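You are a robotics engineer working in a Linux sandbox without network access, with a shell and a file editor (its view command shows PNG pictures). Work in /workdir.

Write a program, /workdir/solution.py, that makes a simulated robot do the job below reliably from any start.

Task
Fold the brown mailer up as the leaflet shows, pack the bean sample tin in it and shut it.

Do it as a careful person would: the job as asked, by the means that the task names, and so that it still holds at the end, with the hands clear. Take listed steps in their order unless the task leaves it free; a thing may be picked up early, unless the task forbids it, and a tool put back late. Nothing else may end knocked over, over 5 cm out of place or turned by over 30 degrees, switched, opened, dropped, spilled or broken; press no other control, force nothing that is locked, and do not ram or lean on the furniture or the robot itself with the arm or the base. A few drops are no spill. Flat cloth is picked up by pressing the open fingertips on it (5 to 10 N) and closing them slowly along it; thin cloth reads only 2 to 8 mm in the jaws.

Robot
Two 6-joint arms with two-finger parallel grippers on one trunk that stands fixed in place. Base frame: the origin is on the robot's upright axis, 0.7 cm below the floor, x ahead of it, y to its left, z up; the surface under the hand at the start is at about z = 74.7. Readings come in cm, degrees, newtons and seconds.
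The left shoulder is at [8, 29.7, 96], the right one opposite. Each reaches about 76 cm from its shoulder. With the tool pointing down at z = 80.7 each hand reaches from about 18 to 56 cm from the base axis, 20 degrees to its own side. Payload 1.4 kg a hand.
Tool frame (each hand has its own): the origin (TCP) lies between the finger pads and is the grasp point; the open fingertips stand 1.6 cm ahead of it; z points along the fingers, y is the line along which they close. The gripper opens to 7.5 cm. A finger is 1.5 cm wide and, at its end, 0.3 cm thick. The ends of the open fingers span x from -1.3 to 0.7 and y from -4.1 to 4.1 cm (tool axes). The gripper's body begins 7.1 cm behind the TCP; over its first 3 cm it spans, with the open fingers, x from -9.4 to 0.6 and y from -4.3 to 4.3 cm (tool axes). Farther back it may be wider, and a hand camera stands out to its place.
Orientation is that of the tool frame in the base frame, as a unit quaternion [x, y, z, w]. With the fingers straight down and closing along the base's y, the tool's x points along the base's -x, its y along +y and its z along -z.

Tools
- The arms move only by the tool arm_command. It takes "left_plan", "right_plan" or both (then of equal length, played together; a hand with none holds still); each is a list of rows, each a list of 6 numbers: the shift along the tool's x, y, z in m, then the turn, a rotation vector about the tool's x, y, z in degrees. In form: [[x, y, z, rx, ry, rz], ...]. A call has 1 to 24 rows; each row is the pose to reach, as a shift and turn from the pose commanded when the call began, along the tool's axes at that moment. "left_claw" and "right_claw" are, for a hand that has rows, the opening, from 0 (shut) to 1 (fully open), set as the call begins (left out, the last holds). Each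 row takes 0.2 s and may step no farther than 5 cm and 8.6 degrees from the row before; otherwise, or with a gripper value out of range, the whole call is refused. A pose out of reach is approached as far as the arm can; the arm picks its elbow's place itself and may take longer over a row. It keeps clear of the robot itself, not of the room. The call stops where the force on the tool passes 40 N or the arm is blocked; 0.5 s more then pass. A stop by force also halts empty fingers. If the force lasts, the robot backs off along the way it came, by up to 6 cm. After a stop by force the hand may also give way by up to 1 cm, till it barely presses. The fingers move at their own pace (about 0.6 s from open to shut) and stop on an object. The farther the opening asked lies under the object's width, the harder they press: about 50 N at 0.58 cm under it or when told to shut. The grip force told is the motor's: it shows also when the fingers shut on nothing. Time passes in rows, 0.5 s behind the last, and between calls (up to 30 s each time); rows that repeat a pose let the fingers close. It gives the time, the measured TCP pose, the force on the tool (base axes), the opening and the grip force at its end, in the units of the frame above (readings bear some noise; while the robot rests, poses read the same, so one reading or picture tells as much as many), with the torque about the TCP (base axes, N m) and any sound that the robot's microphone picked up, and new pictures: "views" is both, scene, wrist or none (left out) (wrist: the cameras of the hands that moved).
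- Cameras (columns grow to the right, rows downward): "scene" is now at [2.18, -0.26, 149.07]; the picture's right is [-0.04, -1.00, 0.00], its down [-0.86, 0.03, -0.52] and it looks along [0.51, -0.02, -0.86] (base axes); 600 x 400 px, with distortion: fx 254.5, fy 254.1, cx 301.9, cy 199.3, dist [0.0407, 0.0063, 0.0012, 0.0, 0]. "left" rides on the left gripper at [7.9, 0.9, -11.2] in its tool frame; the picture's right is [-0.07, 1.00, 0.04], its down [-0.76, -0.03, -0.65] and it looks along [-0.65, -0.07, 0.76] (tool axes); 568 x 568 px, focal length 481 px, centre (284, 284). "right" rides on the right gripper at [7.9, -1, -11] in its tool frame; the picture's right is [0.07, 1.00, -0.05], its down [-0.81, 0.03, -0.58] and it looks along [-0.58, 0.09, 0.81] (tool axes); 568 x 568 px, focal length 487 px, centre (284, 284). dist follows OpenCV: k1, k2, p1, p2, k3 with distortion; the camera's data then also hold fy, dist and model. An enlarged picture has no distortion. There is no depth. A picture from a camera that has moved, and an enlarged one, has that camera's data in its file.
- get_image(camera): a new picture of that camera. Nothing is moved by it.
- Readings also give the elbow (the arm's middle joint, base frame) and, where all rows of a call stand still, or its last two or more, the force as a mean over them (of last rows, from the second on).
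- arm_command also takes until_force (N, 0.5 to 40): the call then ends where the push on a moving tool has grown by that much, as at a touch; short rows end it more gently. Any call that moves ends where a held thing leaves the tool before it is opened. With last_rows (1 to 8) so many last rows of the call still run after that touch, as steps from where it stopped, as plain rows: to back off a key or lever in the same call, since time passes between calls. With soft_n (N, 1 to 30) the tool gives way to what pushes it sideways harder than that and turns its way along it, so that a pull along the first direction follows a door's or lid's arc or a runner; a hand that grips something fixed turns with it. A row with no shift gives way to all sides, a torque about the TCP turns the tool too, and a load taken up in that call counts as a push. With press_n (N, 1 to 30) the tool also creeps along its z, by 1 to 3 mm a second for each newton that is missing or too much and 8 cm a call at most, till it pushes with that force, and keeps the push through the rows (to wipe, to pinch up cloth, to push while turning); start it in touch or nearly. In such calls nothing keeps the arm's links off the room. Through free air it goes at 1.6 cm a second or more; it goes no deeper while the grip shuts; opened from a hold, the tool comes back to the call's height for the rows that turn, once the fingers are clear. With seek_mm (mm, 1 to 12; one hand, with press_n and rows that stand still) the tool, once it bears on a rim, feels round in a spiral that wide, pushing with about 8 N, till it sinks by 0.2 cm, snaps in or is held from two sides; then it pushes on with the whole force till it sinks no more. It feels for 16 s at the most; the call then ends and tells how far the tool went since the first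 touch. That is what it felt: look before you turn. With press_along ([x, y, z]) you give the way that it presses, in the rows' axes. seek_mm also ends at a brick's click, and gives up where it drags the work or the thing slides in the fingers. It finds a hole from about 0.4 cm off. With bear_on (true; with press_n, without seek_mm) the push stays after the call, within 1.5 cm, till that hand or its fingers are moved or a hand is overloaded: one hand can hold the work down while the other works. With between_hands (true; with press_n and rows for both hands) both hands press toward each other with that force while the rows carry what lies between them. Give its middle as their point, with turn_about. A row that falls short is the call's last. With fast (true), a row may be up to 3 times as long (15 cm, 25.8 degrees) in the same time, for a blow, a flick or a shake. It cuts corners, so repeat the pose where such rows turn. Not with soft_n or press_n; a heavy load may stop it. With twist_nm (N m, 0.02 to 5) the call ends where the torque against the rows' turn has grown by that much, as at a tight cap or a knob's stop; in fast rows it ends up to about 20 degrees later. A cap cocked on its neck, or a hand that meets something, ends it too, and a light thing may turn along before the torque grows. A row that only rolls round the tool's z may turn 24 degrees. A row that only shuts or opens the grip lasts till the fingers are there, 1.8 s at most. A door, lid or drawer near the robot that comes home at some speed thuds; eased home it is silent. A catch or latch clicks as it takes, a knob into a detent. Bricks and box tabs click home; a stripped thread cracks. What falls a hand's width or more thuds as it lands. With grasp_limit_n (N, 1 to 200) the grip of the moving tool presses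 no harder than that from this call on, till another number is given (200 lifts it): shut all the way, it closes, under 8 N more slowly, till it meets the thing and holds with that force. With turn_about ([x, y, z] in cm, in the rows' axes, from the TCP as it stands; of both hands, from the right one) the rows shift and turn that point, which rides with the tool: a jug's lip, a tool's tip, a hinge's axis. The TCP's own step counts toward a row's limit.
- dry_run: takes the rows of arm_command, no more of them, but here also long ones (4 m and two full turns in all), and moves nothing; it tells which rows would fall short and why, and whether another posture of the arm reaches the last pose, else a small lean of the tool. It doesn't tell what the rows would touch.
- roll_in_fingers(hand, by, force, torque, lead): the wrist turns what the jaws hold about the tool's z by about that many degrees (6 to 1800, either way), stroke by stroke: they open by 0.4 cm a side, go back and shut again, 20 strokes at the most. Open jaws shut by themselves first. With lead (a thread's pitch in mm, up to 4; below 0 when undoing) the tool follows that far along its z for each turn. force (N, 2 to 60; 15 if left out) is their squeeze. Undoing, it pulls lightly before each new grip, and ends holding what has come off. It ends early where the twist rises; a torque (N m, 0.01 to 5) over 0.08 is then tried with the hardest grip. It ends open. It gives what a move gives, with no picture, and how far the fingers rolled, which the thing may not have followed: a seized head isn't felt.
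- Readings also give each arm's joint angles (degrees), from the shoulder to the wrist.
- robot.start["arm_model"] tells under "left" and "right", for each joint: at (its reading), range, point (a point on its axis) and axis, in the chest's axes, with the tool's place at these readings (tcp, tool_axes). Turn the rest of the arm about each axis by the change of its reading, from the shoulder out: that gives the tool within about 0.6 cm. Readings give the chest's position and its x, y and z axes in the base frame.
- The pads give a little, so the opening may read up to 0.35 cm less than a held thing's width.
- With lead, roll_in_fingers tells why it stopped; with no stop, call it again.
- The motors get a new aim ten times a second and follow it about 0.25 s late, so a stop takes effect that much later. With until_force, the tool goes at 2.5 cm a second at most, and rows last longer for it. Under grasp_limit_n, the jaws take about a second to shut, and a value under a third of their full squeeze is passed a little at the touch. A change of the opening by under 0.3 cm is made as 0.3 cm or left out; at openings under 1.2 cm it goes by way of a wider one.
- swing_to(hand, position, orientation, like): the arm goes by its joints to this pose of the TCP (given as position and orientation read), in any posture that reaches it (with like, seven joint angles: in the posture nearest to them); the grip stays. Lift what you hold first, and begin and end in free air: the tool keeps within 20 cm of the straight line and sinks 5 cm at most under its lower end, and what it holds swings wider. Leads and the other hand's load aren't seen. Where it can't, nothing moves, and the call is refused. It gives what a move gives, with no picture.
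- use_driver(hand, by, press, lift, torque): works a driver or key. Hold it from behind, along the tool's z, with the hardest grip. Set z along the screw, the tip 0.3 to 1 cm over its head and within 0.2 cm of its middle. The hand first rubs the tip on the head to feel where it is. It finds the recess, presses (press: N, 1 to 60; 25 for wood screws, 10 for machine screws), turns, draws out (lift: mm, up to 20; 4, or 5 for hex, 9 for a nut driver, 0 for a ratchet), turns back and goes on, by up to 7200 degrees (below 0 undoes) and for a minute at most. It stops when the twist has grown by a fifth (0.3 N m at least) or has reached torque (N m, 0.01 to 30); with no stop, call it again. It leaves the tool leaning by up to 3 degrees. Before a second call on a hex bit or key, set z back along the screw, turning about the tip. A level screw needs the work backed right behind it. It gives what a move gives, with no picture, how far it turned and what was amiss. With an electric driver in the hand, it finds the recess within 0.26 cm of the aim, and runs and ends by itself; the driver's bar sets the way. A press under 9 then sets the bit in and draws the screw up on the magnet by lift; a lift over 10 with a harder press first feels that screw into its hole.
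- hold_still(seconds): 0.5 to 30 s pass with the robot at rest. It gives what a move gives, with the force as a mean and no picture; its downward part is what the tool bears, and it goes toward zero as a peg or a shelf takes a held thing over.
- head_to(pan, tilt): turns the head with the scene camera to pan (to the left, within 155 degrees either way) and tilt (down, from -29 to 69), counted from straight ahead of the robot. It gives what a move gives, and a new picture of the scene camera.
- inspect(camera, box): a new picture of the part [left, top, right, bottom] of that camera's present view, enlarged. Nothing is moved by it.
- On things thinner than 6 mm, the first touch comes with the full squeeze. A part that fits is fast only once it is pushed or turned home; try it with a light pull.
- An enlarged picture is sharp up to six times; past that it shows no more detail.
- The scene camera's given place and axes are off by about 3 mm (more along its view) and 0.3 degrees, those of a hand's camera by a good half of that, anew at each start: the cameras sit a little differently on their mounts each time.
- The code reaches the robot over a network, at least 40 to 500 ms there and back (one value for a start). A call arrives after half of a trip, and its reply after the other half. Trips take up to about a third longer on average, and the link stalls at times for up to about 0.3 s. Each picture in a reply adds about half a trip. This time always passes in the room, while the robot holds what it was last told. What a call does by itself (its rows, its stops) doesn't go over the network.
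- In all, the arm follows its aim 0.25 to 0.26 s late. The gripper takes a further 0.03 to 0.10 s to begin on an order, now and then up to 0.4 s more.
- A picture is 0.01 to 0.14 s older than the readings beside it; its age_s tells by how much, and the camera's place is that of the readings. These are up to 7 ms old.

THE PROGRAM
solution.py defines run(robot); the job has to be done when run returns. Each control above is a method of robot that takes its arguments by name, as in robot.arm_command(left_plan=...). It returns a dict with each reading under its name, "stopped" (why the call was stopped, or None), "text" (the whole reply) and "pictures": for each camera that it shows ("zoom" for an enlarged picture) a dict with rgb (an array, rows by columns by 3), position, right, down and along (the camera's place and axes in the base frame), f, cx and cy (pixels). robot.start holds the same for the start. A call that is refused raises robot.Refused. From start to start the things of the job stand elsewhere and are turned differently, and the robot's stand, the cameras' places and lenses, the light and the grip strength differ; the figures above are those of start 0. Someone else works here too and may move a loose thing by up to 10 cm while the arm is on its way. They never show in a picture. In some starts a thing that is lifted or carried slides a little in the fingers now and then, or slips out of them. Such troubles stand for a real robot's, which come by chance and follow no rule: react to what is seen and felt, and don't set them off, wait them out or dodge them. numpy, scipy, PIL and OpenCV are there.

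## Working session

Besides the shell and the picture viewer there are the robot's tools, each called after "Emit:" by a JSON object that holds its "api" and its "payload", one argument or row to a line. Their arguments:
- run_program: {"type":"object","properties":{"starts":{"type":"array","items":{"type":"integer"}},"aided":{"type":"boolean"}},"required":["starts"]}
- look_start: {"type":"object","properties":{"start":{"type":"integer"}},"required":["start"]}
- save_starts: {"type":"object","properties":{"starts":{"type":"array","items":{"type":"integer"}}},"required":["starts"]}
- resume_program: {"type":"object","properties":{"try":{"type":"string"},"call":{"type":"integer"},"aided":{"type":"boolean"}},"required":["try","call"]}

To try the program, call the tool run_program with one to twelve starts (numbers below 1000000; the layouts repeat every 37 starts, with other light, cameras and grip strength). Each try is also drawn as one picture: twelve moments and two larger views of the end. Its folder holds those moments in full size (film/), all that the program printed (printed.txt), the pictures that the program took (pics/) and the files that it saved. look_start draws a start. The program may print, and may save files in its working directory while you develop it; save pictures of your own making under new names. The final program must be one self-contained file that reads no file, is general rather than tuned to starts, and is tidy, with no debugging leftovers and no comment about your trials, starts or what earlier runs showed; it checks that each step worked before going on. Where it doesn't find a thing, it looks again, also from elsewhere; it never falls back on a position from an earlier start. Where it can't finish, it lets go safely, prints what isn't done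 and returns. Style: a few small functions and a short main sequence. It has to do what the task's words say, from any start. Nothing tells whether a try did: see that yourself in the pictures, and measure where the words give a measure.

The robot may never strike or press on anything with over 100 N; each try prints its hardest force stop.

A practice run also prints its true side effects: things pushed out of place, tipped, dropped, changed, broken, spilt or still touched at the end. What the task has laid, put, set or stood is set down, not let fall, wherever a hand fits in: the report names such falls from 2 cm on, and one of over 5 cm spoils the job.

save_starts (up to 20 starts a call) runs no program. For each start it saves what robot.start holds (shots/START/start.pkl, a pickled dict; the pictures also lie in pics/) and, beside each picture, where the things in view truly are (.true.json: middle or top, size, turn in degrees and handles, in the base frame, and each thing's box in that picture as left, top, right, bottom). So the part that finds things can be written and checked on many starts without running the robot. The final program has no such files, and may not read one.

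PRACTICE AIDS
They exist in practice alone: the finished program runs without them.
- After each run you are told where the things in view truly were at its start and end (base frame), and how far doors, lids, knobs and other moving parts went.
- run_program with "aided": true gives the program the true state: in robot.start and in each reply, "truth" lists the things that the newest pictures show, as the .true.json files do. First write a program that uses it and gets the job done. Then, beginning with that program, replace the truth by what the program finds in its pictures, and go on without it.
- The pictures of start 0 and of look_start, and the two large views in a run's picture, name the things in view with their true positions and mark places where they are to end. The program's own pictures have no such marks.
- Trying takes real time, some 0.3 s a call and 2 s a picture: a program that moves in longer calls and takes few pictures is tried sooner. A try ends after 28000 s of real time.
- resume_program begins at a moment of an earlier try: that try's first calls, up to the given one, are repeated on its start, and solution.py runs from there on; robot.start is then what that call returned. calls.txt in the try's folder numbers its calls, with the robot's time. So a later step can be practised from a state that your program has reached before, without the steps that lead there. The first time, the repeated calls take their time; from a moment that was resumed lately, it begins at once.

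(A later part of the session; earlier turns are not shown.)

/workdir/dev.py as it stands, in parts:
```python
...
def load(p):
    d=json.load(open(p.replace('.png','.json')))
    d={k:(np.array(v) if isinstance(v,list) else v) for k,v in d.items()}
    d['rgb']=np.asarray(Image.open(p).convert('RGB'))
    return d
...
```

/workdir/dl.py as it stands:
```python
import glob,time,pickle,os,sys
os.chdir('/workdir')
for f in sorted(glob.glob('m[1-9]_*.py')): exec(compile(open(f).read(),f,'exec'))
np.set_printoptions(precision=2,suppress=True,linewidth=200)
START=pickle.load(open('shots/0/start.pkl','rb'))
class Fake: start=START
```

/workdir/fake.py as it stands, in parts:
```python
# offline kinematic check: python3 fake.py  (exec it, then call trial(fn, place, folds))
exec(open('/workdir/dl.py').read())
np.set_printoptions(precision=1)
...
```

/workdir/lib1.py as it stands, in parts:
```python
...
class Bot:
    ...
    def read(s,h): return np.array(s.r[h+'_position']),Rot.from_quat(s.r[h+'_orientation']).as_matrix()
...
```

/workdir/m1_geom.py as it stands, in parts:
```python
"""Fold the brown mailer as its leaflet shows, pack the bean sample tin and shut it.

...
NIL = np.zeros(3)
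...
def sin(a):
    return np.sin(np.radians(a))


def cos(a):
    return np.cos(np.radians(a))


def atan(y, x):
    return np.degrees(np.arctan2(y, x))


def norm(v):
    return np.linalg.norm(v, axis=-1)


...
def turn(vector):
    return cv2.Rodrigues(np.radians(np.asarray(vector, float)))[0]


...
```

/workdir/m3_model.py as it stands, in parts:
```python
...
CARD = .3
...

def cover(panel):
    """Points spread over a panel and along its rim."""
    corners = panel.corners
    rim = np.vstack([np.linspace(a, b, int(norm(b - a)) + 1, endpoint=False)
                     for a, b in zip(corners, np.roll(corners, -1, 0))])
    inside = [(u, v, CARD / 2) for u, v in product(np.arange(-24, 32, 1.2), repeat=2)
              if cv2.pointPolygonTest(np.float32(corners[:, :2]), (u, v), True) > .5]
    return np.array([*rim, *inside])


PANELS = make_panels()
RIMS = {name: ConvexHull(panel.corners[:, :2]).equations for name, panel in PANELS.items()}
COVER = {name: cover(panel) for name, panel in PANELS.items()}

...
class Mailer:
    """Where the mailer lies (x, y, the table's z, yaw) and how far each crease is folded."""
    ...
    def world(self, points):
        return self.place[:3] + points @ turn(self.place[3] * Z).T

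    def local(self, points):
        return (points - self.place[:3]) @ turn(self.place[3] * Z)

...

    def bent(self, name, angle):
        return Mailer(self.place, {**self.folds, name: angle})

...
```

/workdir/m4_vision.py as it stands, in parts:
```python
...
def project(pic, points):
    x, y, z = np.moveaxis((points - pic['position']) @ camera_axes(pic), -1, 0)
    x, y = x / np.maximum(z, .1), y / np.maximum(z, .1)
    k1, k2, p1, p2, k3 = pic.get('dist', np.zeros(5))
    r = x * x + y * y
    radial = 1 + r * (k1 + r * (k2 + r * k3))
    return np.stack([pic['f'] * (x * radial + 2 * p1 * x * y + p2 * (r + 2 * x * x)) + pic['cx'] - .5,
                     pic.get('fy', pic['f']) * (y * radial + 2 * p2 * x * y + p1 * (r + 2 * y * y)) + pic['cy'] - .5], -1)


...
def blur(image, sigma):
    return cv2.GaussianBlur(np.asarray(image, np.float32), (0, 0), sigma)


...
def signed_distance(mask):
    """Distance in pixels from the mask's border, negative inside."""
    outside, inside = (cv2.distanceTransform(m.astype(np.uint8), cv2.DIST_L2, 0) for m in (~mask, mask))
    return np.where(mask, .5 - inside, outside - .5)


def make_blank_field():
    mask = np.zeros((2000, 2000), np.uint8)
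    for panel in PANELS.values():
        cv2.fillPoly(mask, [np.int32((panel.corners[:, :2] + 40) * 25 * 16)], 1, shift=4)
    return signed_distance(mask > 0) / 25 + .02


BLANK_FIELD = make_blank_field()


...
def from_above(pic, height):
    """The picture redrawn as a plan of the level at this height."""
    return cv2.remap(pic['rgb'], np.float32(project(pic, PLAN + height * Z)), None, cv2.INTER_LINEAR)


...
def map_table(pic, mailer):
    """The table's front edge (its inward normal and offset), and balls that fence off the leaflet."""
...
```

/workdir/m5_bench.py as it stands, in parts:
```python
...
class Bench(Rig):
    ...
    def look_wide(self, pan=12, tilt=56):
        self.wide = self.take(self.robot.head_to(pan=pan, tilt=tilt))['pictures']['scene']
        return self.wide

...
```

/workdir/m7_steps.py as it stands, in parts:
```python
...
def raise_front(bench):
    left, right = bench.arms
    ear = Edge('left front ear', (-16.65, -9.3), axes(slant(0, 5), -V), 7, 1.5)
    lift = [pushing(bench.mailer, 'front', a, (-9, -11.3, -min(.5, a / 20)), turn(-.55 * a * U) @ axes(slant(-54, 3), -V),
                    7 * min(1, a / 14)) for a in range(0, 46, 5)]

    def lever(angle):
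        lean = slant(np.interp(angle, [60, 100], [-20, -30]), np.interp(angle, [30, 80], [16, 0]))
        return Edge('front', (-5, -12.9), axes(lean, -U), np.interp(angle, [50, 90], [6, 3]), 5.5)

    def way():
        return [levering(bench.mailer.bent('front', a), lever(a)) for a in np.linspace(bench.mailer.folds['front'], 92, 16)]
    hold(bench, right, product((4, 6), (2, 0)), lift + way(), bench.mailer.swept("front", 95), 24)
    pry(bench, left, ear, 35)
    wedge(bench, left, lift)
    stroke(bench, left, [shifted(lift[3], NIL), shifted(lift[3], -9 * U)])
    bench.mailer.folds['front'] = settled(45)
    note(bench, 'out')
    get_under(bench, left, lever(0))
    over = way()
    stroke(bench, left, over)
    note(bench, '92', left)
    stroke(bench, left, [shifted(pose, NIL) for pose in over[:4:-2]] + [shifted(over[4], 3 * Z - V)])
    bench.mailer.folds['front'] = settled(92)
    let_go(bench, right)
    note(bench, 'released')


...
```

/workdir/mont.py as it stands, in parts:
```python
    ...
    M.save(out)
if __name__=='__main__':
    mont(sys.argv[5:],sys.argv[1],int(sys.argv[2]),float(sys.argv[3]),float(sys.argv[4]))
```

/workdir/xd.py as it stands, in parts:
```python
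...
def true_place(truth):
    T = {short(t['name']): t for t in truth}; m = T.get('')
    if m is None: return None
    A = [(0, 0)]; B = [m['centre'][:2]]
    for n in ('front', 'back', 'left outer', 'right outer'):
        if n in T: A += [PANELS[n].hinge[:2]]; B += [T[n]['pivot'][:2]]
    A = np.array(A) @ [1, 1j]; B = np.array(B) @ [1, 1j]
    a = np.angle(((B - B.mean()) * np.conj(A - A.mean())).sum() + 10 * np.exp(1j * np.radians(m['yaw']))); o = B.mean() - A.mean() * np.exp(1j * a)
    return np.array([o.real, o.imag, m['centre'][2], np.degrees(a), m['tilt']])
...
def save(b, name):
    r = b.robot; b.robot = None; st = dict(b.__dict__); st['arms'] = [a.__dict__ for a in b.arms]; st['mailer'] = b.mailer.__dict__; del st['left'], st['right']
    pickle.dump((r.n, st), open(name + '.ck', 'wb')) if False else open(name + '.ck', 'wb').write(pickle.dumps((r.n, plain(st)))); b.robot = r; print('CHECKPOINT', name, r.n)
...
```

View /tmp/a.png

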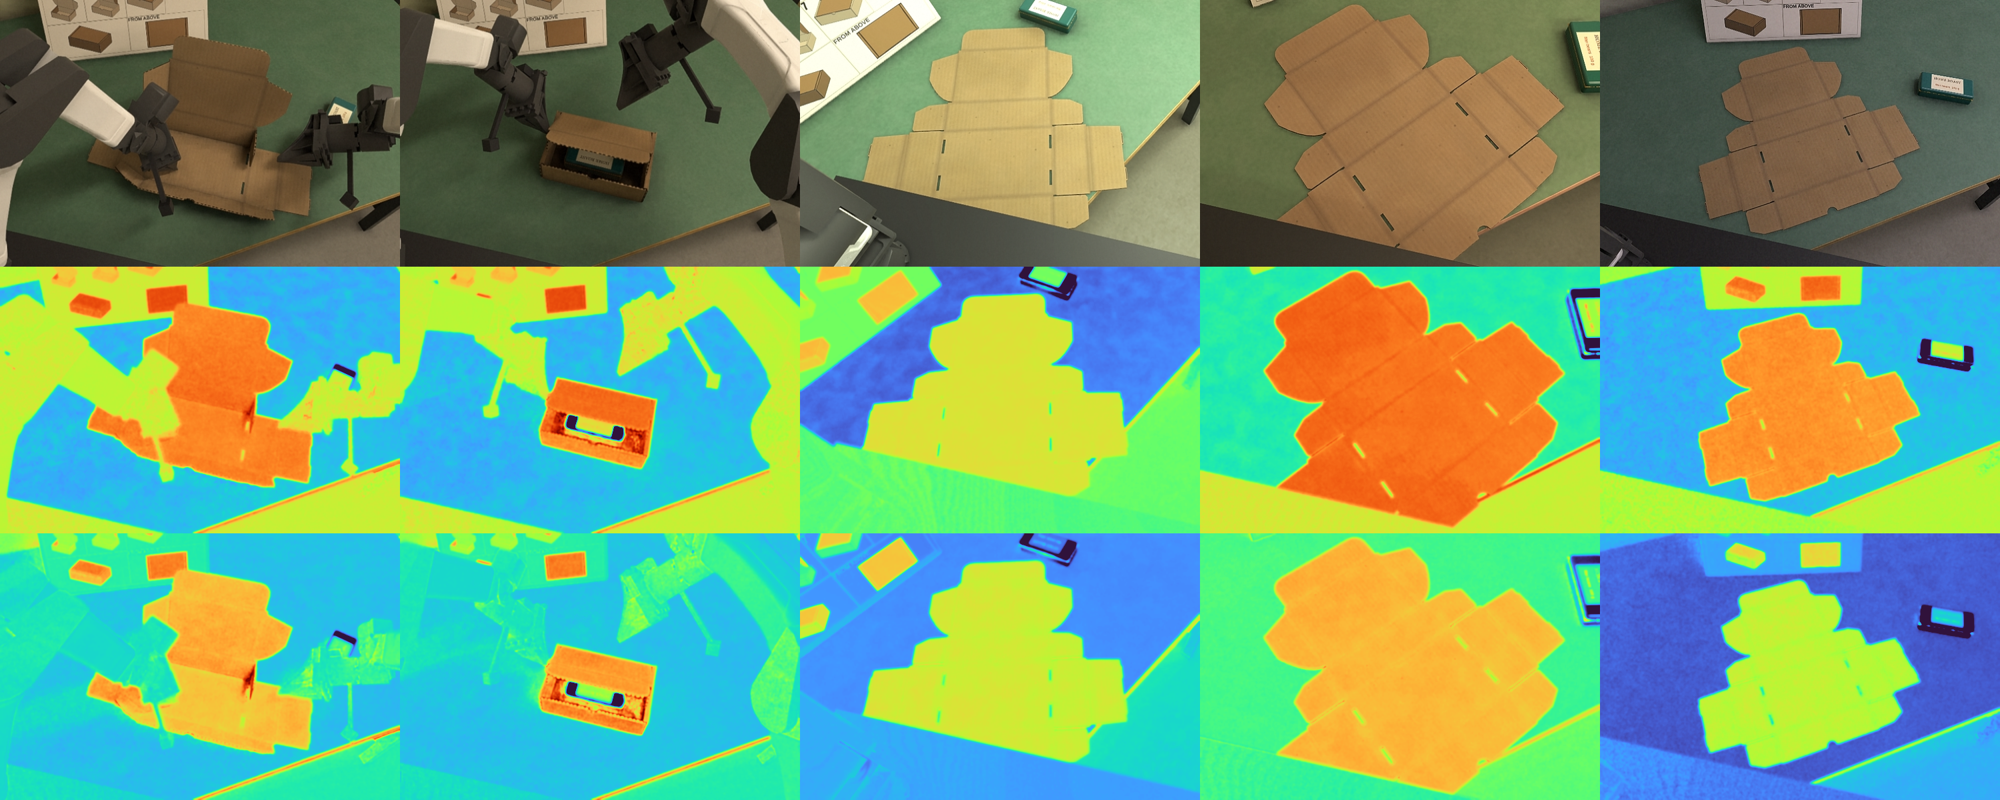

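```bash
cd /workdir && cat > m4_wision.py <<'E'

NAMES = list(PANELS)
CHAINS = [('back', 'lid', -1.4), ('lid', 'tuck', -2), ('right outer', 'right inner', -1.6), ('left outer', 'left inner', -1.6)]


def make_rim_pieces():
    """The ends of short pieces of all panels' rims, and the panel that each belongs to."""
    rims = [rim_points(panel.corners) for panel in PANELS.values()]
    return (np.concatenate([np.stack([rim, np.roll(rim, -1, 0)], 1) for rim in rims]),
            np.repeat(range(len(rims)), list(map(len, rims))))


RIM_PIECES, RIM_OWNERS = make_rim_pieces()


def in_sight(points, eye, R, t):
    """Which points no panel hides from the eye, with the panels turned by R and shifted by t."""
    points, eye = (points - t[:, None]) @ R, (eye - t[:, None]) @ R
    share = points[..., 2:] - CARD / 2
    share /= points[..., 2:] - eye[..., 2:]
    cells = np.int32(np.clip(points[..., :2] + share * (eye - points)[..., :2] + 40, 0, 79) * 25)
    hit = BLANK_MAP[cells[..., 1], cells[..., 0]] == np.arange(len(R))[:, None] + 1
    return ~(hit & (share[..., 0] > .005)).any(0)


def likeness(pic, arms):
    """A function that tells how well a mailer's outline and edges agree with this picture, around the arms."""
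    light = np.log(blur(pic['rgb'], .8) + 6)
    brown = light[..., 0] - light[..., 2]
    free = np.ones_like(brown)
    for *centre, radius in arms:
        depth = (centre - pic['position']) @ pic['along']
        cv2.circle(free, np.int32(project(pic, np.array(centre))), int((radius + .6) * pic['f'] / depth), 0, -1)
    low, high = np.percentile(brown, [40, 97])
    for _ in range(3):
        low, high = (np.median(brown[(brown > (low + high) / 2) == side]) for side in (False, True))
    card = np.clip((2 * brown - low - high) / (high - low) * 1.5, -free, 1)
    down, across = np.gradient(light[..., 0])
    energy = blur(np.dstack([down * down, -2 * down * across, across * across]) * free[..., None], 1.2)

    def score(mailer):
        R, t = mailer.frames()
        ends = RIM_PIECES @ R[RIM_OWNERS].transpose(0, 2, 1) + t[RIM_OWNERS, None]
        skin = CARD / 2 * R[RIM_OWNERS, :, 2]
        a, b, *faces = project(pic, mailer.world(np.array([ends[:, 0], ends[:, 1], ends[:, 0] + skin, ends[:, 0] - skin])))
        shape = np.zeros(card.shape, np.uint8)
        for face, k in product(np.int32(np.array(faces) * 16), range(len(R))):
            cv2.fillPoly(shape, [face[RIM_OWNERS == k]], 1, shift=4)
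        (du, dv), (u, v) = (b - a).T, np.int32(np.clip((a + b + 1) / 2, 0, np.array(card.shape[::-1]) - 1)).T
        length = np.hypot(du, dv)
        edge = np.sqrt(abs((energy[v, u].T * [du * du, du * dv, dv * dv]).sum(0))) / EDGE_STRENGTH
        seen = free[v, u] * in_sight(ends.mean(1), mailer.local(pic['position']), R, t)
        scale = pic['f'] / norm(pic['position'] - mailer.place[:3])
        return (cv2.mean(card, shape)[0] * cv2.countNonZero(shape) / scale ** 2
                + .6 * seen @ (np.minimum(edge, .8 * length + .1 * np.minimum(edge, 4 * length)) - .45 * length) / scale
                + ends[..., 2].clip(max=0).sum())
    return score


EDGE_STRENGTH = .05


def fit_mailer(score, guess, loose):
    """The mailer that scores best near the guess, by its place and the angles of the loose creases."""
    def changed(x):
        return Mailer(guess.place + [x[0] / 6, x[1] / 6, 0, x[2] / 2],
                      {**guess.folds, **{name: guess.folds[name] + by for name, by in zip(loose, x[3:])}})

    def merit(x):
        mailer = changed(x)
        if not -60 < min(mailer.folds.values()) <= max(mailer.folds.values()) < 125:
            return -np.inf
        return score(mailer) - .2 * np.log1p((x[3:] / 6) ** 2).sum()
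    ways = list(np.eye(3 + len(loose)))
    ways += [ways[3 + loose.index(a)] + k * ways[3 + loose.index(b)] for a, b, k in CHAINS if a in loose and b in loose]
    x = 0 * ways[0]
    best = merit(x)
    for step, count, some in [(9, 6, 3)] * 3 + [(2, 3, 3)] * 2 + [(5, 20, 99), (2, 3, 99)] * 2 + [(1, 2, 99), (.5, 1, 99)] * 2:
        for way in ways[:some]:
            best, x = max([(best, x)] + [(merit(x + k * step * way), x + k * step * way)
                                         for k in range(-count, count + 1) if k], key=lambda pair: pair[0])
    return changed(x)
E
python3 - <<'E'
s=open('m3_model.py').read()
s=s.replace('''def cover(panel):
    """Points spread over a panel and along its rim."""
    corners = panel.corners
    rim = np.vstack([np.linspace(a, b, int(norm(b - a)) + 1, endpoint=False)
                     for a, b in zip(corners, np.roll(corners, -1, 0))])
''','''def rim_points(corners):
    return np.vstack([np.linspace(a, b, int(norm(b - a)) + 1, endpoint=False)
                      for a, b in zip(corners, np.roll(corners, -1, 0))])


def cover(corners):
    """Points spread over a panel and along its rim."""
''').replace("[*rim, *inside]","[*rim_points(corners), *inside]").replace("cover(panel) for","cover(panel.corners) for")
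s=s.replace('''    def bent(self''','''    def frames(self):
        """How each panel is turned and shifted from its place in the flat blank."""
        found = {'base': (np.eye(3), NIL)}
        for name, (parent, hinge, out, _) in list(PANELS.items())[1:]:
            R, t = found[parent]
            turned = R @ turn(self.folds[name] * (out[1] * U - out[0] * V))
            found[name] = turned, t + (R - turned) @ hinge
        return map(np.array, zip(*found.values()))

    def bent(self''')
open('m3_model.py','w').write(s)
s=open('m4_vision.py').read()
s=s.replace('''def make_blank_field():
    mask = np.zeros((2000, 2000), np.uint8)
    for panel in PANELS.values():
        cv2.fillPoly(mask, [np.int32((panel.corners[:, :2] + 40) * 25 * 16)], 1, shift=4)
    return signed_distance(mask > 0) / 25 + .02


BLANK_FIELD = make_blank_field()
''','''def make_blank_map():
    numbers = np.zeros((2000, 2000), np.uint8)
    for number, panel in enumerate(PANELS.values(), 1):
        cv2.fillPoly(numbers, [np.int32((panel.corners[:, :2] + 40) * 25 * 16)], number, shift=4)
    return numbers


BLANK_MAP = make_blank_map()
BLANK_FIELD = signed_distance(BLANK_MAP > 0) / 25 + .02
''')
open('m4_vision.py','w').write(s)
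E
cat > tv.py <<'E'
exec(open('/workdir/dl.py').read())
from PIL import Image
np.set_printoptions(precision=2)
def draw(pic,m,im=None,col=(255,255,0)):
    im=np.uint8(np.clip(pic['rgb']*(170/np.percentile(pic['rgb'][...,0],90)),0,255)) if im is None else im
    R,t=m.frames();ends=RIM_PIECES@R[RIM_OWNERS].transpose(0,2,1)+t[RIM_OWNERS,None]
    for p in project(pic,m.world(ends.mean(1)[in_sight(ends.mean(1),m.local(pic['position']),R,t)])): cv2.circle(im,np.int32(p+.5),1,col,-1)
    return im
def sh(n):return n.replace('left ','L').replace('right ','R').replace(' ear','E')
def diff(m,tr,lim=3.5): return '%s '%((m.place-tr.place)[[0,1,3]])+' '.join('%s %.0f/%.0f'%(sh(n),m.folds[n],tr.folds[n]) for n in NAMES if abs(m.folds[n]-tr.folds[n])>lim)
if __name__=='__main__':
  rng=np.random.default_rng(0);ims=[]
  for run in sys.argv[1:]:
    S=pickle.load(open(glob.glob(f'runs/{run}*/shots.pkl')[0],'rb'))
    for k,(tag,pic,pl,fo,arms) in enumerate(S):
        if tag not in ('released','swept','pried','out','raised','box','','packed') or pl is None: continue
        tr=Mailer(pl,fo);lock=set()
        for s in ('left','right'):
            if fo[s+' inner']>85: lock|={n for n in NAMES if n.startswith(s) and 'wing' not in n}
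        loose=[n for n in NAMES[1:] if n not in lock and 'top' not in n]
        for n in lock: tr.folds[n]=90
        g=Mailer(pl+rng.normal(size=4)*[1,1,0,3],{n:tr.folds[n]+(rng.normal()*8 if n in loose and abs(fo[n])>5 else 0) for n in NAMES})
        t=time.time();sc=likeness(pic,arms);m=fit_mailer(sc,g,loose)
        print(run,k,tag,'%.1fs'%(time.time()-t),'%.1f'%(sc(m)-sc(tr)),diff(m,tr));ims.append(draw(pic,m))
  pickle.dump(ims,open('/tmp/ims.pkl','wb'))
E
python3 tv.py 036 054 055 060 062 063 064 065
```

```text
036 0  2.4s 4.0 [ 0.13 -0.13  0.31] LfrontE 4/0
036 1 pried 2.4s 5.1 [-0.04 -0.14  0.34] back 5/0 lid -6/-0
036 4 out 2.5s 9.8 [ 0.23 -0.12  0.02] front 27/31
036 8 released 2.4s 5.8 [-0.07  0.04  0.23] Rinner -5/0 LfrontE 36/30
036 9 pried 2.4s 5.8 [ 0.03  0.   -0.29] tuck -7/0 RfrontE 3/-1 Rwing 6/-0 LfrontE 34/30 Lwing 38/43
036 10 released 2.4s 8.5 [-0.12 -0.11  0.37] tuck -8/0 Router 5/1 Rinner -9/0 Louter 5/-0 Linner -8/0 LbackE 5/0 LfrontE 33/30
036 13 released 2.4s 5.9 [0.02 0.01 0.35] lid 5/1 tuck 16/0 Linner -4/0 LfrontE 36/30 Lwing 47/43
036 15 released 2.4s 154.7 [ 0.11 -0.07  0.37] back 61/82 lid 39/26 RbackE 24/-1 Rwing 13/0 LfrontE 23/11
054 0  2.5s 5.6 [-0.   -0.18  0.19] tuck 18/0 Rwing -6/-0
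054 2 released 2.4s 113.2 [-0.35  0.08 -0.49] back 62/43 Router 6/0 RbackE -5/-1 RfrontE 4/-1 Rwing -4/-0 Louter 6/0 Linner -15/0 LfrontE 33/30
054 4 swept 2.3s 8.4 [-1.87 -0.04  0.05] front 62/53 back 101/89 lid -27/-0 tuck 12/0 Router 30/0 Rinner -8/0 RbackE -40/-21 RfrontE 3/-1 Rwing -15/0 Louter 38/0 Linner -42/0 LbackE -34/-20 LfrontE 28/16 Lwing -0/33
054 6 swept 2.3s 7.5 [0.05 0.09 0.1 ] LbackE -15/-20 LfrontE 28/24 Lwing 41/33
054 9 swept 2.3s 15.8 [ 0.08 -0.14  0.72] front 67/88 RbackE 93/87 RfrontE -2/92 LfrontE 1/24 Lwing 37/33
054 11 swept 2.3s 19.7 [0.27 0.   0.01] front 66/88 RbackE 92/87 RfrontE -2/92 LbackE -15/-20 LfrontE -3/24
054 12 pried 2.3s 15.8 [0.09 0.11 0.11] RbackE 93/87 RfrontE 84/92 LbackE -11/-20 Lwing 39/33
054 15 raised 2.3s 9.9 [ 0.41  0.07 -0.81] front 64/77 RbackE 92/87 RfrontE 96/92 Rwing -4/-0 Linner -4/0 LfrontE -4/24
055 3 swept 1.8s 2.9 [ 0.46 -0.1   0.4 ] front 64/90 LbackE 101/95 LfrontE -4/24
055 5 swept 1.8s 10.9 [ 0.24 -0.11  0.42] tuck 4/0 LbackE 100/95 LfrontE 85/91 Lwing 38/33
055 6 pried 1.8s 11.1 [ 0.16 -0.09  0.15] LbackE 100/95 LfrontE 85/91
055 9 raised 1.9s 8.9 [ 0.14 -0.24  0.85] LbackE 99/95 LfrontE 85/91
060 1 swept 1.8s 8.6 [ 0.13 -0.08  0.09] LbackE 101/95 LfrontE 66/91
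060 2 pried 1.8s 10.2 [ 0.13 -0.04  0.4 ] LbackE 100/95 LfrontE 85/91
060 5 raised 1.9s 5.1 [ 0.22 -0.14 -1.4 ] Louter 35/45 Linner 33/17 LbackE 80/95 LfrontE 85/91
060 14 box 1.4s 9.8 [0.22 0.06 0.42] front 85/89
062 2 packed 1.3s 3.7 [ 0.19 -0.12 -0.82] Lwing -3/-7
062 3  1.3s 5.0 [ 0.07 -0.01  0.4 ] tuck 4/0
063 1 swept 1.3s 9.0 [ 0.18 -0.07  0.08] back 93/89 lid -8/-2 tuck 7/-0 Lwing -2/-7
063 3 swept 1.4s 6.5 [ 0.05  0.03 -1.23] Rwing 73/87
063 6 swept 1.3s 4.7 [ 0.23 -0.06  0.46] Rwing 82/86
064 2 swept 1.3s 28.4 [ 0.2  -0.03  0.09] lid 58/49 tuck -35/1 Rwing 95/88 Lwing 72/88
064 12  1.3s 20.0 [-0.15 -0.17 -0.24] front 70/91 back 88/91 lid 76/70 tuck 4/14 Lwing 78/89
064 13  1.3s 0.4 [ 3.02 -0.11  0.25] front 41/91 back 114/91 lid 34/70 Rwing 75/89 Lwing 72/89
065 12  1.2s 14.9 [ 0.14 -0.13  0.39] tuck 115/90 Rwing 69/89 Lwing 65/89
065 13  1.2s 16.3 [ 0.12 -0.07  0.33] tuck 110/90 Rwing 68/89 Lwing 81/89
```

```bash
cd /workdir && cat > mo.py <<'E'
import pickle,sys,numpy as np
from PIL import Image
I=pickle.load(open('/tmp/ims.pkl','rb'));K=list(map(int,sys.argv[1:]));c=3 if len(K)>4 else 2
M=Image.new('RGB',(640*c,480*((len(K)+c-1)//c)))
for n,k in enumerate(K):
    i=Image.fromarray(I[k]); i=i.crop((100,40,500,340)) if i.size==(600,396) else i
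    M.paste(i.resize((640,480),Image.LANCZOS),(n%c*640,n//c*480))
M.save('/tmp/a.png')
E
python3 mo.py 7 10 12 17 29 32
```

```text
(no output)
```

View /tmp/a.png

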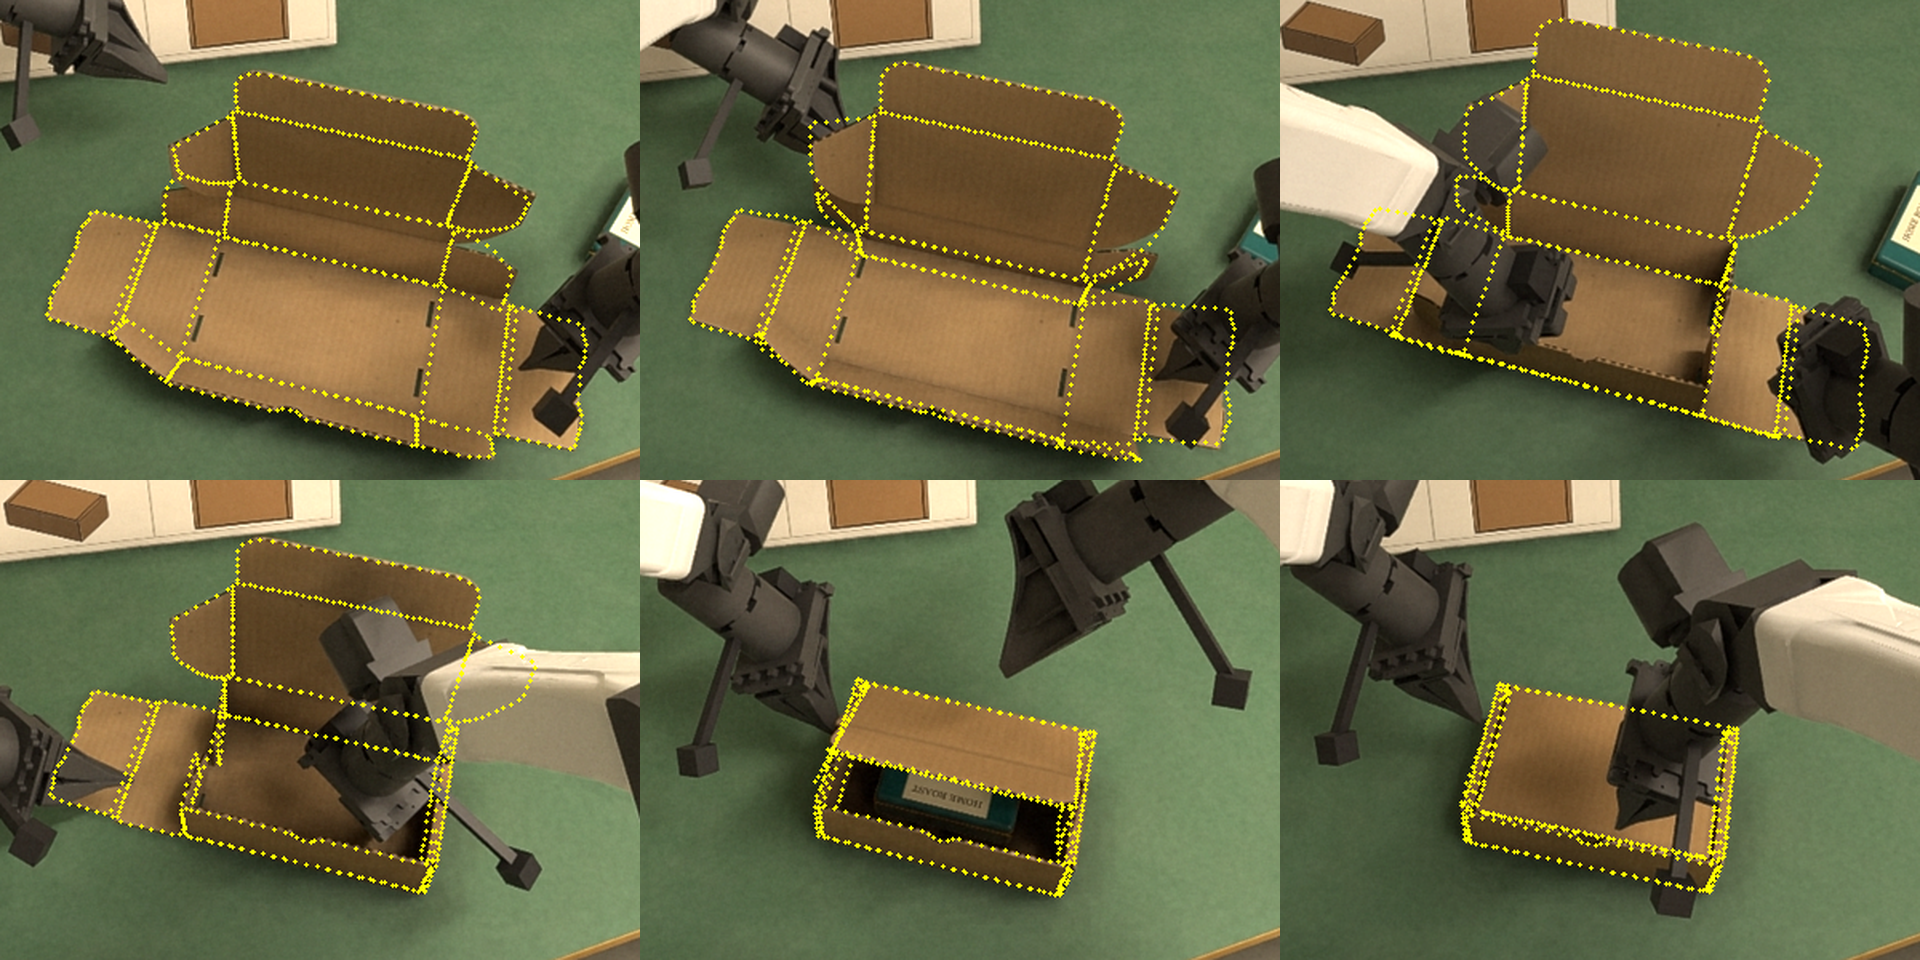

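```bash
cd /workdir && python3 - <<'E'
s=open('m4_wision.py').read()
a=s.index("    down, across = np.gradient(light");b=s.index("def fit_mailer")
s=s[:a]+'''    down, across = np.gradient(light[..., 0]) * (signed_distance(card > .2) < -2)
    edges = np.sqrt([blur((cos(a) * down - sin(a) * across) ** 2, .8) for a in range(0, 180, 30)])
    edges = np.tanh((edges - 2 * np.median(edges[:, card > .5])).clip(0) / EDGE_STRENGTH).reshape(6, -1)

    def score(mailer):
        R, t = mailer.frames()
        ends = RIM_PIECES @ R[RIM_OWNERS].transpose(0, 2, 1) + t[RIM_OWNERS, None]
        skin = CARD / 2 * R[RIM_OWNERS, :, 2]
        a, b, *faces = np.int32(16 * project(pic, mailer.world(np.array([*ends.swapaxes(0, 1), ends[:, 0] + skin,
                                                                          ends[:, 0] - skin]))))
        shape, lines = np.zeros((2, *card.shape), np.uint8)
        for face, k in product(faces, range(len(R))):
            cv2.fillPoly(shape, [face[RIM_OWNERS == k]], 1, shift=4)
        slopes = np.round(atan(*(b - a).T[::-1]) / 30) % 6
        seen = in_sight(ends.mean(1), mailer.local(pic['position']), R, t)
        for k in range(6):
            cv2.polylines(lines, np.stack([a, b], 1)[seen & (slopes == k)], False, k + 1, 2, shift=4)
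        drawn = np.flatnonzero(lines > 0)
        return ((cv2.mean(card, shape)[0] * cv2.countNonZero(shape) + EDGE_WEIGHT * edges[lines.flat[drawn] - 1, drawn].sum())
                * (norm(pic['position'] - mailer.place[:3]) * 0 + 85 / pic['f']) ** 2 + ends[..., 2].clip(max=0).sum())
    return score


EDGE_STRENGTH, EDGE_WEIGHT = .05, 2


'''+s[b:]
a=s.index("    x = 0 * ways[0]")
s=s[:a]+'''
    def climb(x, stages):
        best = merit(x)
        for step, count, some in stages:
            for way in some:
                best, x = max([(best, x)] + [(merit(x + k * step * way), x + k * step * way)
                                             for k in range(-count, count + 1) if k], key=lambda pair: pair[0])
        return best, x
    starts = [climb(0 * ways[0], [(9, 6, ways[:3])] * 3 + [(2, 3, ways[:3])] * 2)[1]]
    starts += [0 * ways[0]] * int(norm(starts[0]) > 3)
    stages = [(4, 3, ways[3:]), (2, 2, ways), (5, 20, ways[3:]), (2, 3, ways), (4, 5, ways[3:]), (2, 2, ways)]
    _, x = max((climb(x, stages) for x in starts), key=lambda pair: pair[0])
    return changed(climb(x, [(1, 2, ways), (.5, 1, ways)] * 2)[1])
'''
open('m4_wision.py','w').write(s)
s=open('tv.py').read()
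s=s.replace("and 'wing' not in n}","and 'wing' not in n}|{'front','back'}").replace("if tag not in","if (run,k) in (('036',15),('054',2)) or tag not in")
open('tv.py','w').write(s)
E
python3 tv.py 036 054 055 060 062 063 064 065
```

```text
036 0  2.7s 15.6 [ 0.13 -0.3   0.31] back 4/-0 lid -6/-0 LbackE 5/0
036 1 pried 4.6s 12.1 [ 0.13 -0.06  0.34] front 4/-0 LfrontE 12/16
036 4 out 4.5s 9.3 [ 0.23 -0.29  0.02] 
036 8 released 2.6s -5.5 [-0.73 -0.21  1.23] front 59/54 lid 5/0 tuck -8/0 Router 13/1 Rinner -24/0 RbackE 14/1 Louter 27/0 Linner -26/0 LbackE 28/0 LfrontE 36/30
036 9 pried 4.7s 4.9 [-0.13  0.   -0.29] Router 13/1 Rinner -21/0 RfrontE 3/-1 Rwing 30/-0 Linner -5/0 LbackE 6/0 LfrontE 34/30
036 10 released 4.6s 7.9 [ 0.04 -0.2   0.37] Linner -7/0 LbackE 6/0 LfrontE 34/30
036 13 released 4.7s 7.7 [ 0.02 -0.4   0.85] tuck -15/0 Rwing 29/-0 Louter 8/0 Linner -8/0 LbackE 4/0 Lwing 47/43
054 0  4.8s 8.1 [-0.05 -0.15 -0.63] back 50/43 tuck 18/0 Router 8/0 RfrontE 3/-1 Rwing -20/-0 Lwing 47/43
054 4 swept 4.6s 54.0 [ 0.29 -0.17  0.38] front 44/53 tuck -4/0 Rwing -4/0 LfrontE 27/16
054 6 swept 4.6s 11.5 [ 0.33 -0.01 -0.01] RbackE 108/87 Rwing 4/0 LbackE -15/-20 Lwing 40/33
054 9 swept 4.8s 14.6 [ 0.18  0.09 -0.03] tuck 6/0 RfrontE 87/92 Rwing 6/-0 LbackE -4/-20 Lwing 54/33
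054 11 swept 4.5s 22.7 [ 0.29 -0.09 -0.11] RbackE 107/87 RfrontE 103/92 Rwing -4/-0 Lwing 59/33
054 12 pried 4.5s 17.8 [ 0.1  -0.08  0.48] Rinner 32/25 RbackE 109/87 RfrontE 100/92 Louter 4/0 Linner -8/0 Lwing 60/33
054 15 raised 4.7s 14.3 [-0.03  0.12 -0.  ] tuck 5/0 RbackE 106/87 RfrontE 86/92 LbackE 50/-20 LfrontE 36/24 Lwing 42/33
055 3 swept 2.8s 17.3 [ 0.18 -0.17  0.28] tuck 8/0
055 5 swept 2.9s 16.9 [ 0.15 -0.09  0.04] 
055 6 pried 2.7s 15.9 [ 0.11 -0.09 -0.37] 
055 9 raised 2.8s 19.9 [ 0.23 -0.08  0.11] 
060 1 swept 2.7s 27.5 [ 0.18 -0.11 -0.01] 
060 2 pried 2.6s 25.9 [ 0.32 -0.01 -0.1 ] Linner 9/16 LfrontE 81/91
060 5 raised 2.7s 33.0 [ 0.2  -0.2  -0.55] Louter 41/45 Linner 25/17
060 14 box 1.5s 2.3 [0.23 0.05 0.11] 
062 2 packed 1.5s 5.0 [ 0.18 -0.06  0.7 ] Lwing -13/-7
062 3  1.5s 4.1 [ 0.13 -0.04  0.65] 
063 1 swept 1.5s 6.3 [0.19 0.02 0.05] Lwing -11/-7
063 3 swept 1.4s 13.3 [ 0.19 -0.16 -0.35] Rwing 121/87
063 6 swept 1.6s 17.9 [ 0.08 -0.06  0.01] tuck 6/-0
064 2 swept 1.4s 26.8 [ 0.23 -0.03 -0.01] lid 61/49 tuck -28/1 Rwing 80/88 Lwing 113/88
064 12  1.5s 0.3 [-0.11 -0.11 -0.26] tuck 19/14 Rwing 80/89 Lwing 82/89
064 13  1.5s 36.2 [ 0.22 -0.1  -0.05] lid 59/70 tuck 9/14 Rwing 84/89 Lwing 99/89
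065 12  1.4s 11.0 [ 0.   -0.15 -0.51] Rwing 99/89 Lwing 102/89
065 13  1.4s 9.3 [-0.26 -0.1   0.36] tuck 115/90 Rwing 101/89 Lwing 65/89
```

```bash
cd /workdir && cat > t2.py <<'E'
import sys;sys.argv=['x'];exec(open('tv.py').read())
ims=[]
for run,k in (('054',6),('063',3),('036',8)):
    tag,pic,pl,fo,arms=pickle.load(open(glob.glob(f'runs/{run}*/shots.pkl')[0],'rb'))[k]
    sc=likeness(pic,arms);C=dict(zip(sc.__code__.co_freevars,[c.cell_contents for c in sc.__closure__]))
    e=np.uint8(C['edges'].max(0).reshape(C['card'].shape)*255)
    ims.append((np.uint8(np.clip(pic['rgb']*1.5,0,255)),draw(pic,Mailer(pl+[.18,-.1,0,.2],fo),np.dstack([e]*3),(255,0,0))))
pickle.dump([a for a,b in ims]+[b for a,b in ims],open('/tmp/ims.pkl','wb'))
E
python3 t2.py; python3 mo.py 0 1 2 3 4 5
```

```text
(no output)
```

View /tmp/a.png

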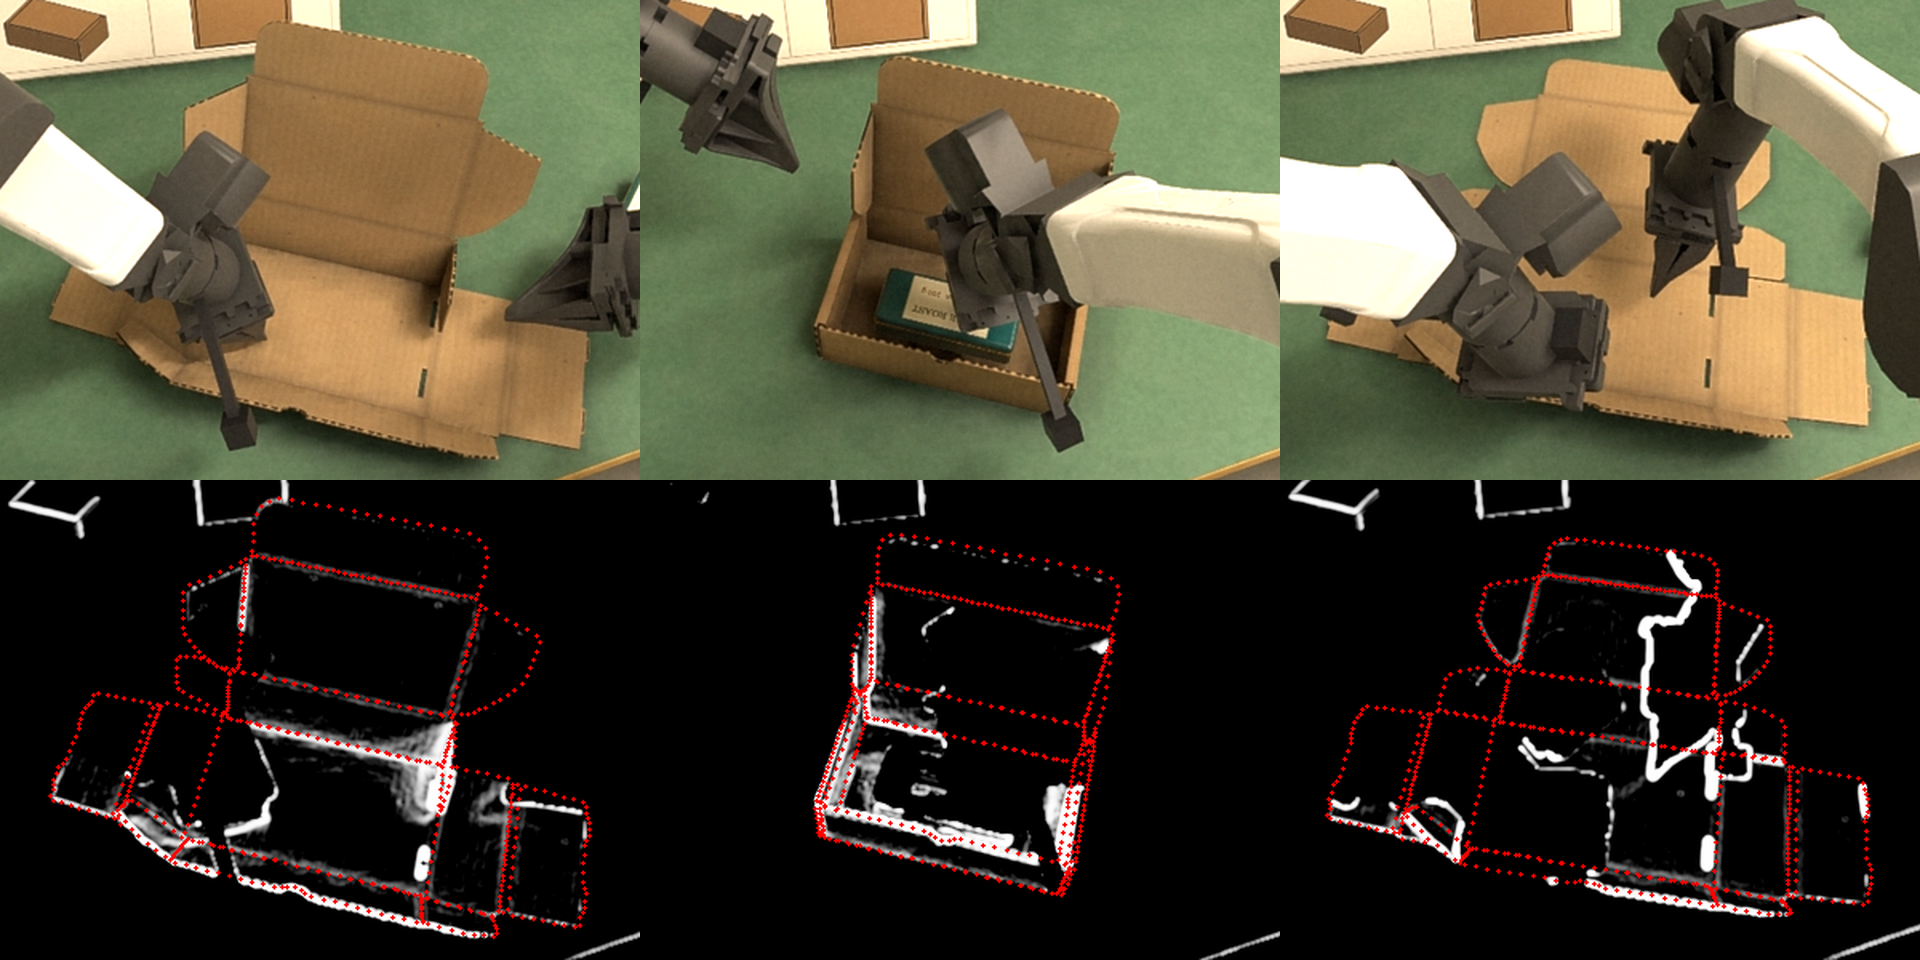

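```bash
cd /workdir && cat > t2.py <<'E'
exec(open('/workdir/dl.py').read())
import json
from PIL import Image
ims=[];LAY={}
for s in range(20):
    st=pickle.load(open(f'shots/{s}/start.pkl','rb'));pic=st['pictures']['scene']
    T=json.load(open(glob.glob(f'shots/{s}/pics/*scene.true.json')[0]));T=T if isinstance(T,list) else T['things']
    T={t['name']:t for t in T}
    if s==0: print(T.keys(),T.get('leaflet'))
    m=T['brown mailer'];m=Mailer([*m['centre'],m['yaw']]);t=T.get('bean sample tin')
    tin=None if t is None else np.array([*t['centre'][:2],m.place[2],t['yaw']])
    edge,fence=map_table(pic,m);LAY[s]=(m.place,tin,edge,fence)
    im=cv2.resize(from_above(pic,m.place[2]),None,fx=2,fy=2);P=lambda p:np.int32((np.array(p)[...,:2]-[0,-65])*4)
    for p in PANELS.values(): cv2.polylines(im,[P(m.world(p.corners))],1,(255,255,0))
    if tin is not None: cv2.polylines(im,[P(Mailer(tin).world(np.array([[6.25,2.75,0],[-6.25,2.75,0],[-6.25,-2.75,0],[6.25,-2.75,0]])))],1,(255,0,0),2)
    n,o=edge;d=np.cross(n,Z);cv2.line(im,P(n*o+d*90),P(n*o-d*90),(0,255,255))
    for f in fence[:len(fence)//6]: cv2.circle(im,P(f),1,(255,0,255))
    for y in (30,-30): cv2.circle(im,P([6,y]),5,(255,255,255),-1);cv2.circle(im,P([6,y]),240,(200,200,200))
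    im=np.ascontiguousarray(im.transpose(1,0,2)[::-1,::-1][:,60:560]);cv2.putText(im,str(s),(5,25),0,1,(255,255,255),2);ims.append(im)
    print(s,m.place,tin,'%.0f %.0f'%(atan(n[1],n[0]),o))
pickle.dump(LAY,open('lay.pkl','wb'))
Image.fromarray(np.vstack([np.hstack(ims[k:k+4]) for k in range(0,20,4)])).save('/tmp/a.png')
E
python3 t2.py
```

```text
dict_keys(['brown mailer', 'bean sample tin', 'brown mailer inside', 'brown mailer front wall', 'brown mailer right inner wall', 'brown mailer right wall top', 'brown mailer right front ear', 'brown mailer left front ear', 'brown mailer right outer wall', 'brown mailer left outer wall', 'brown mailer left wall top', 'brown mailer left inner wall', 'brown mailer back wall', 'brown mailer right back ear', 'brown mailer left back ear', 'brown mailer lid']) None
0 [ 40.6  20.1  74.8 -98. ] [ 40.4 -21.3  74.8 -19. ] -7 24
1 [ 41.1  19.9  73.4 -22. ] [ 69.8   0.4  73.4 -65. ] 48 22
2 [ 27.5  22.9  74.2 -75. ] [63.4 22.1 74.2 79. ] -34 -11
3 [ 37.5  -1.5  75.  -86. ] [ 57.6 -26.7  75.  -24. ] 30 17
4 [ 34.8  10.8  73.6 -18. ] [ 58.4 -18.2  73.6  92. ] 44 12
5 [ 30.5   7.9  73.7 -46. ] [  61.6  -13.5   73.7 -175. ] 40 12
6 [ 45.3  -1.1  73.2 -55. ] [ 64.2 -27.4  73.2 135. ] 37 20
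7 [ 33.2  15.4  73.5 -83. ] [ 50.2 -12.4  73.5 -62. ] 12 13
8 [ 32.1   0.8  73.3 -41. ] [  55.7  -23.4   73.3 -167. ] 36 14
9 [ 30.9  15.1  73.2 -64. ] [65.7  2.9 73.2 35. ] 48 13
10 [ 43.    7.8  73.7 -48. ] [ 70.7   3.5  73.7 148. ] 78 -1
11 [ 29.8   6.3  74.2 -39. ] [ 62.7   9.   74.2 149. ] 64 17
12 [ 44.6   0.9  73.5 -33. ] [  73.   -34.    73.5 -172. ] 36 20
13 [ 37.8   7.5  74.4 -59. ] [ 61.8 -21.2  74.4 -91. ] 32 17
14 [ 33.2   5.3  74.8 -52. ] [ 58.8  -2.2  74.8 129. ] 64 16
15 [ 42.   17.8  74.9 -93. ] [ 52.7 -18.1  74.9   7. ] 13 24
16 [ 29.7  18.2  74.1 -30. ] [66.8 13.7 74.1 26. ] 59 15
17 [30.7 11.9 74.5 -9. ] [ 59.6  -8.2  74.5 -93. ] 47 13
18 [ 36.6  10.4  73.9 -54. ] [ 54.8 -18.5  73.9 -71. ] 38 17
19 [ 32.3  12.7  74.6 -45. ] [65.  18.4 74.6 39. ] 48 -3
```

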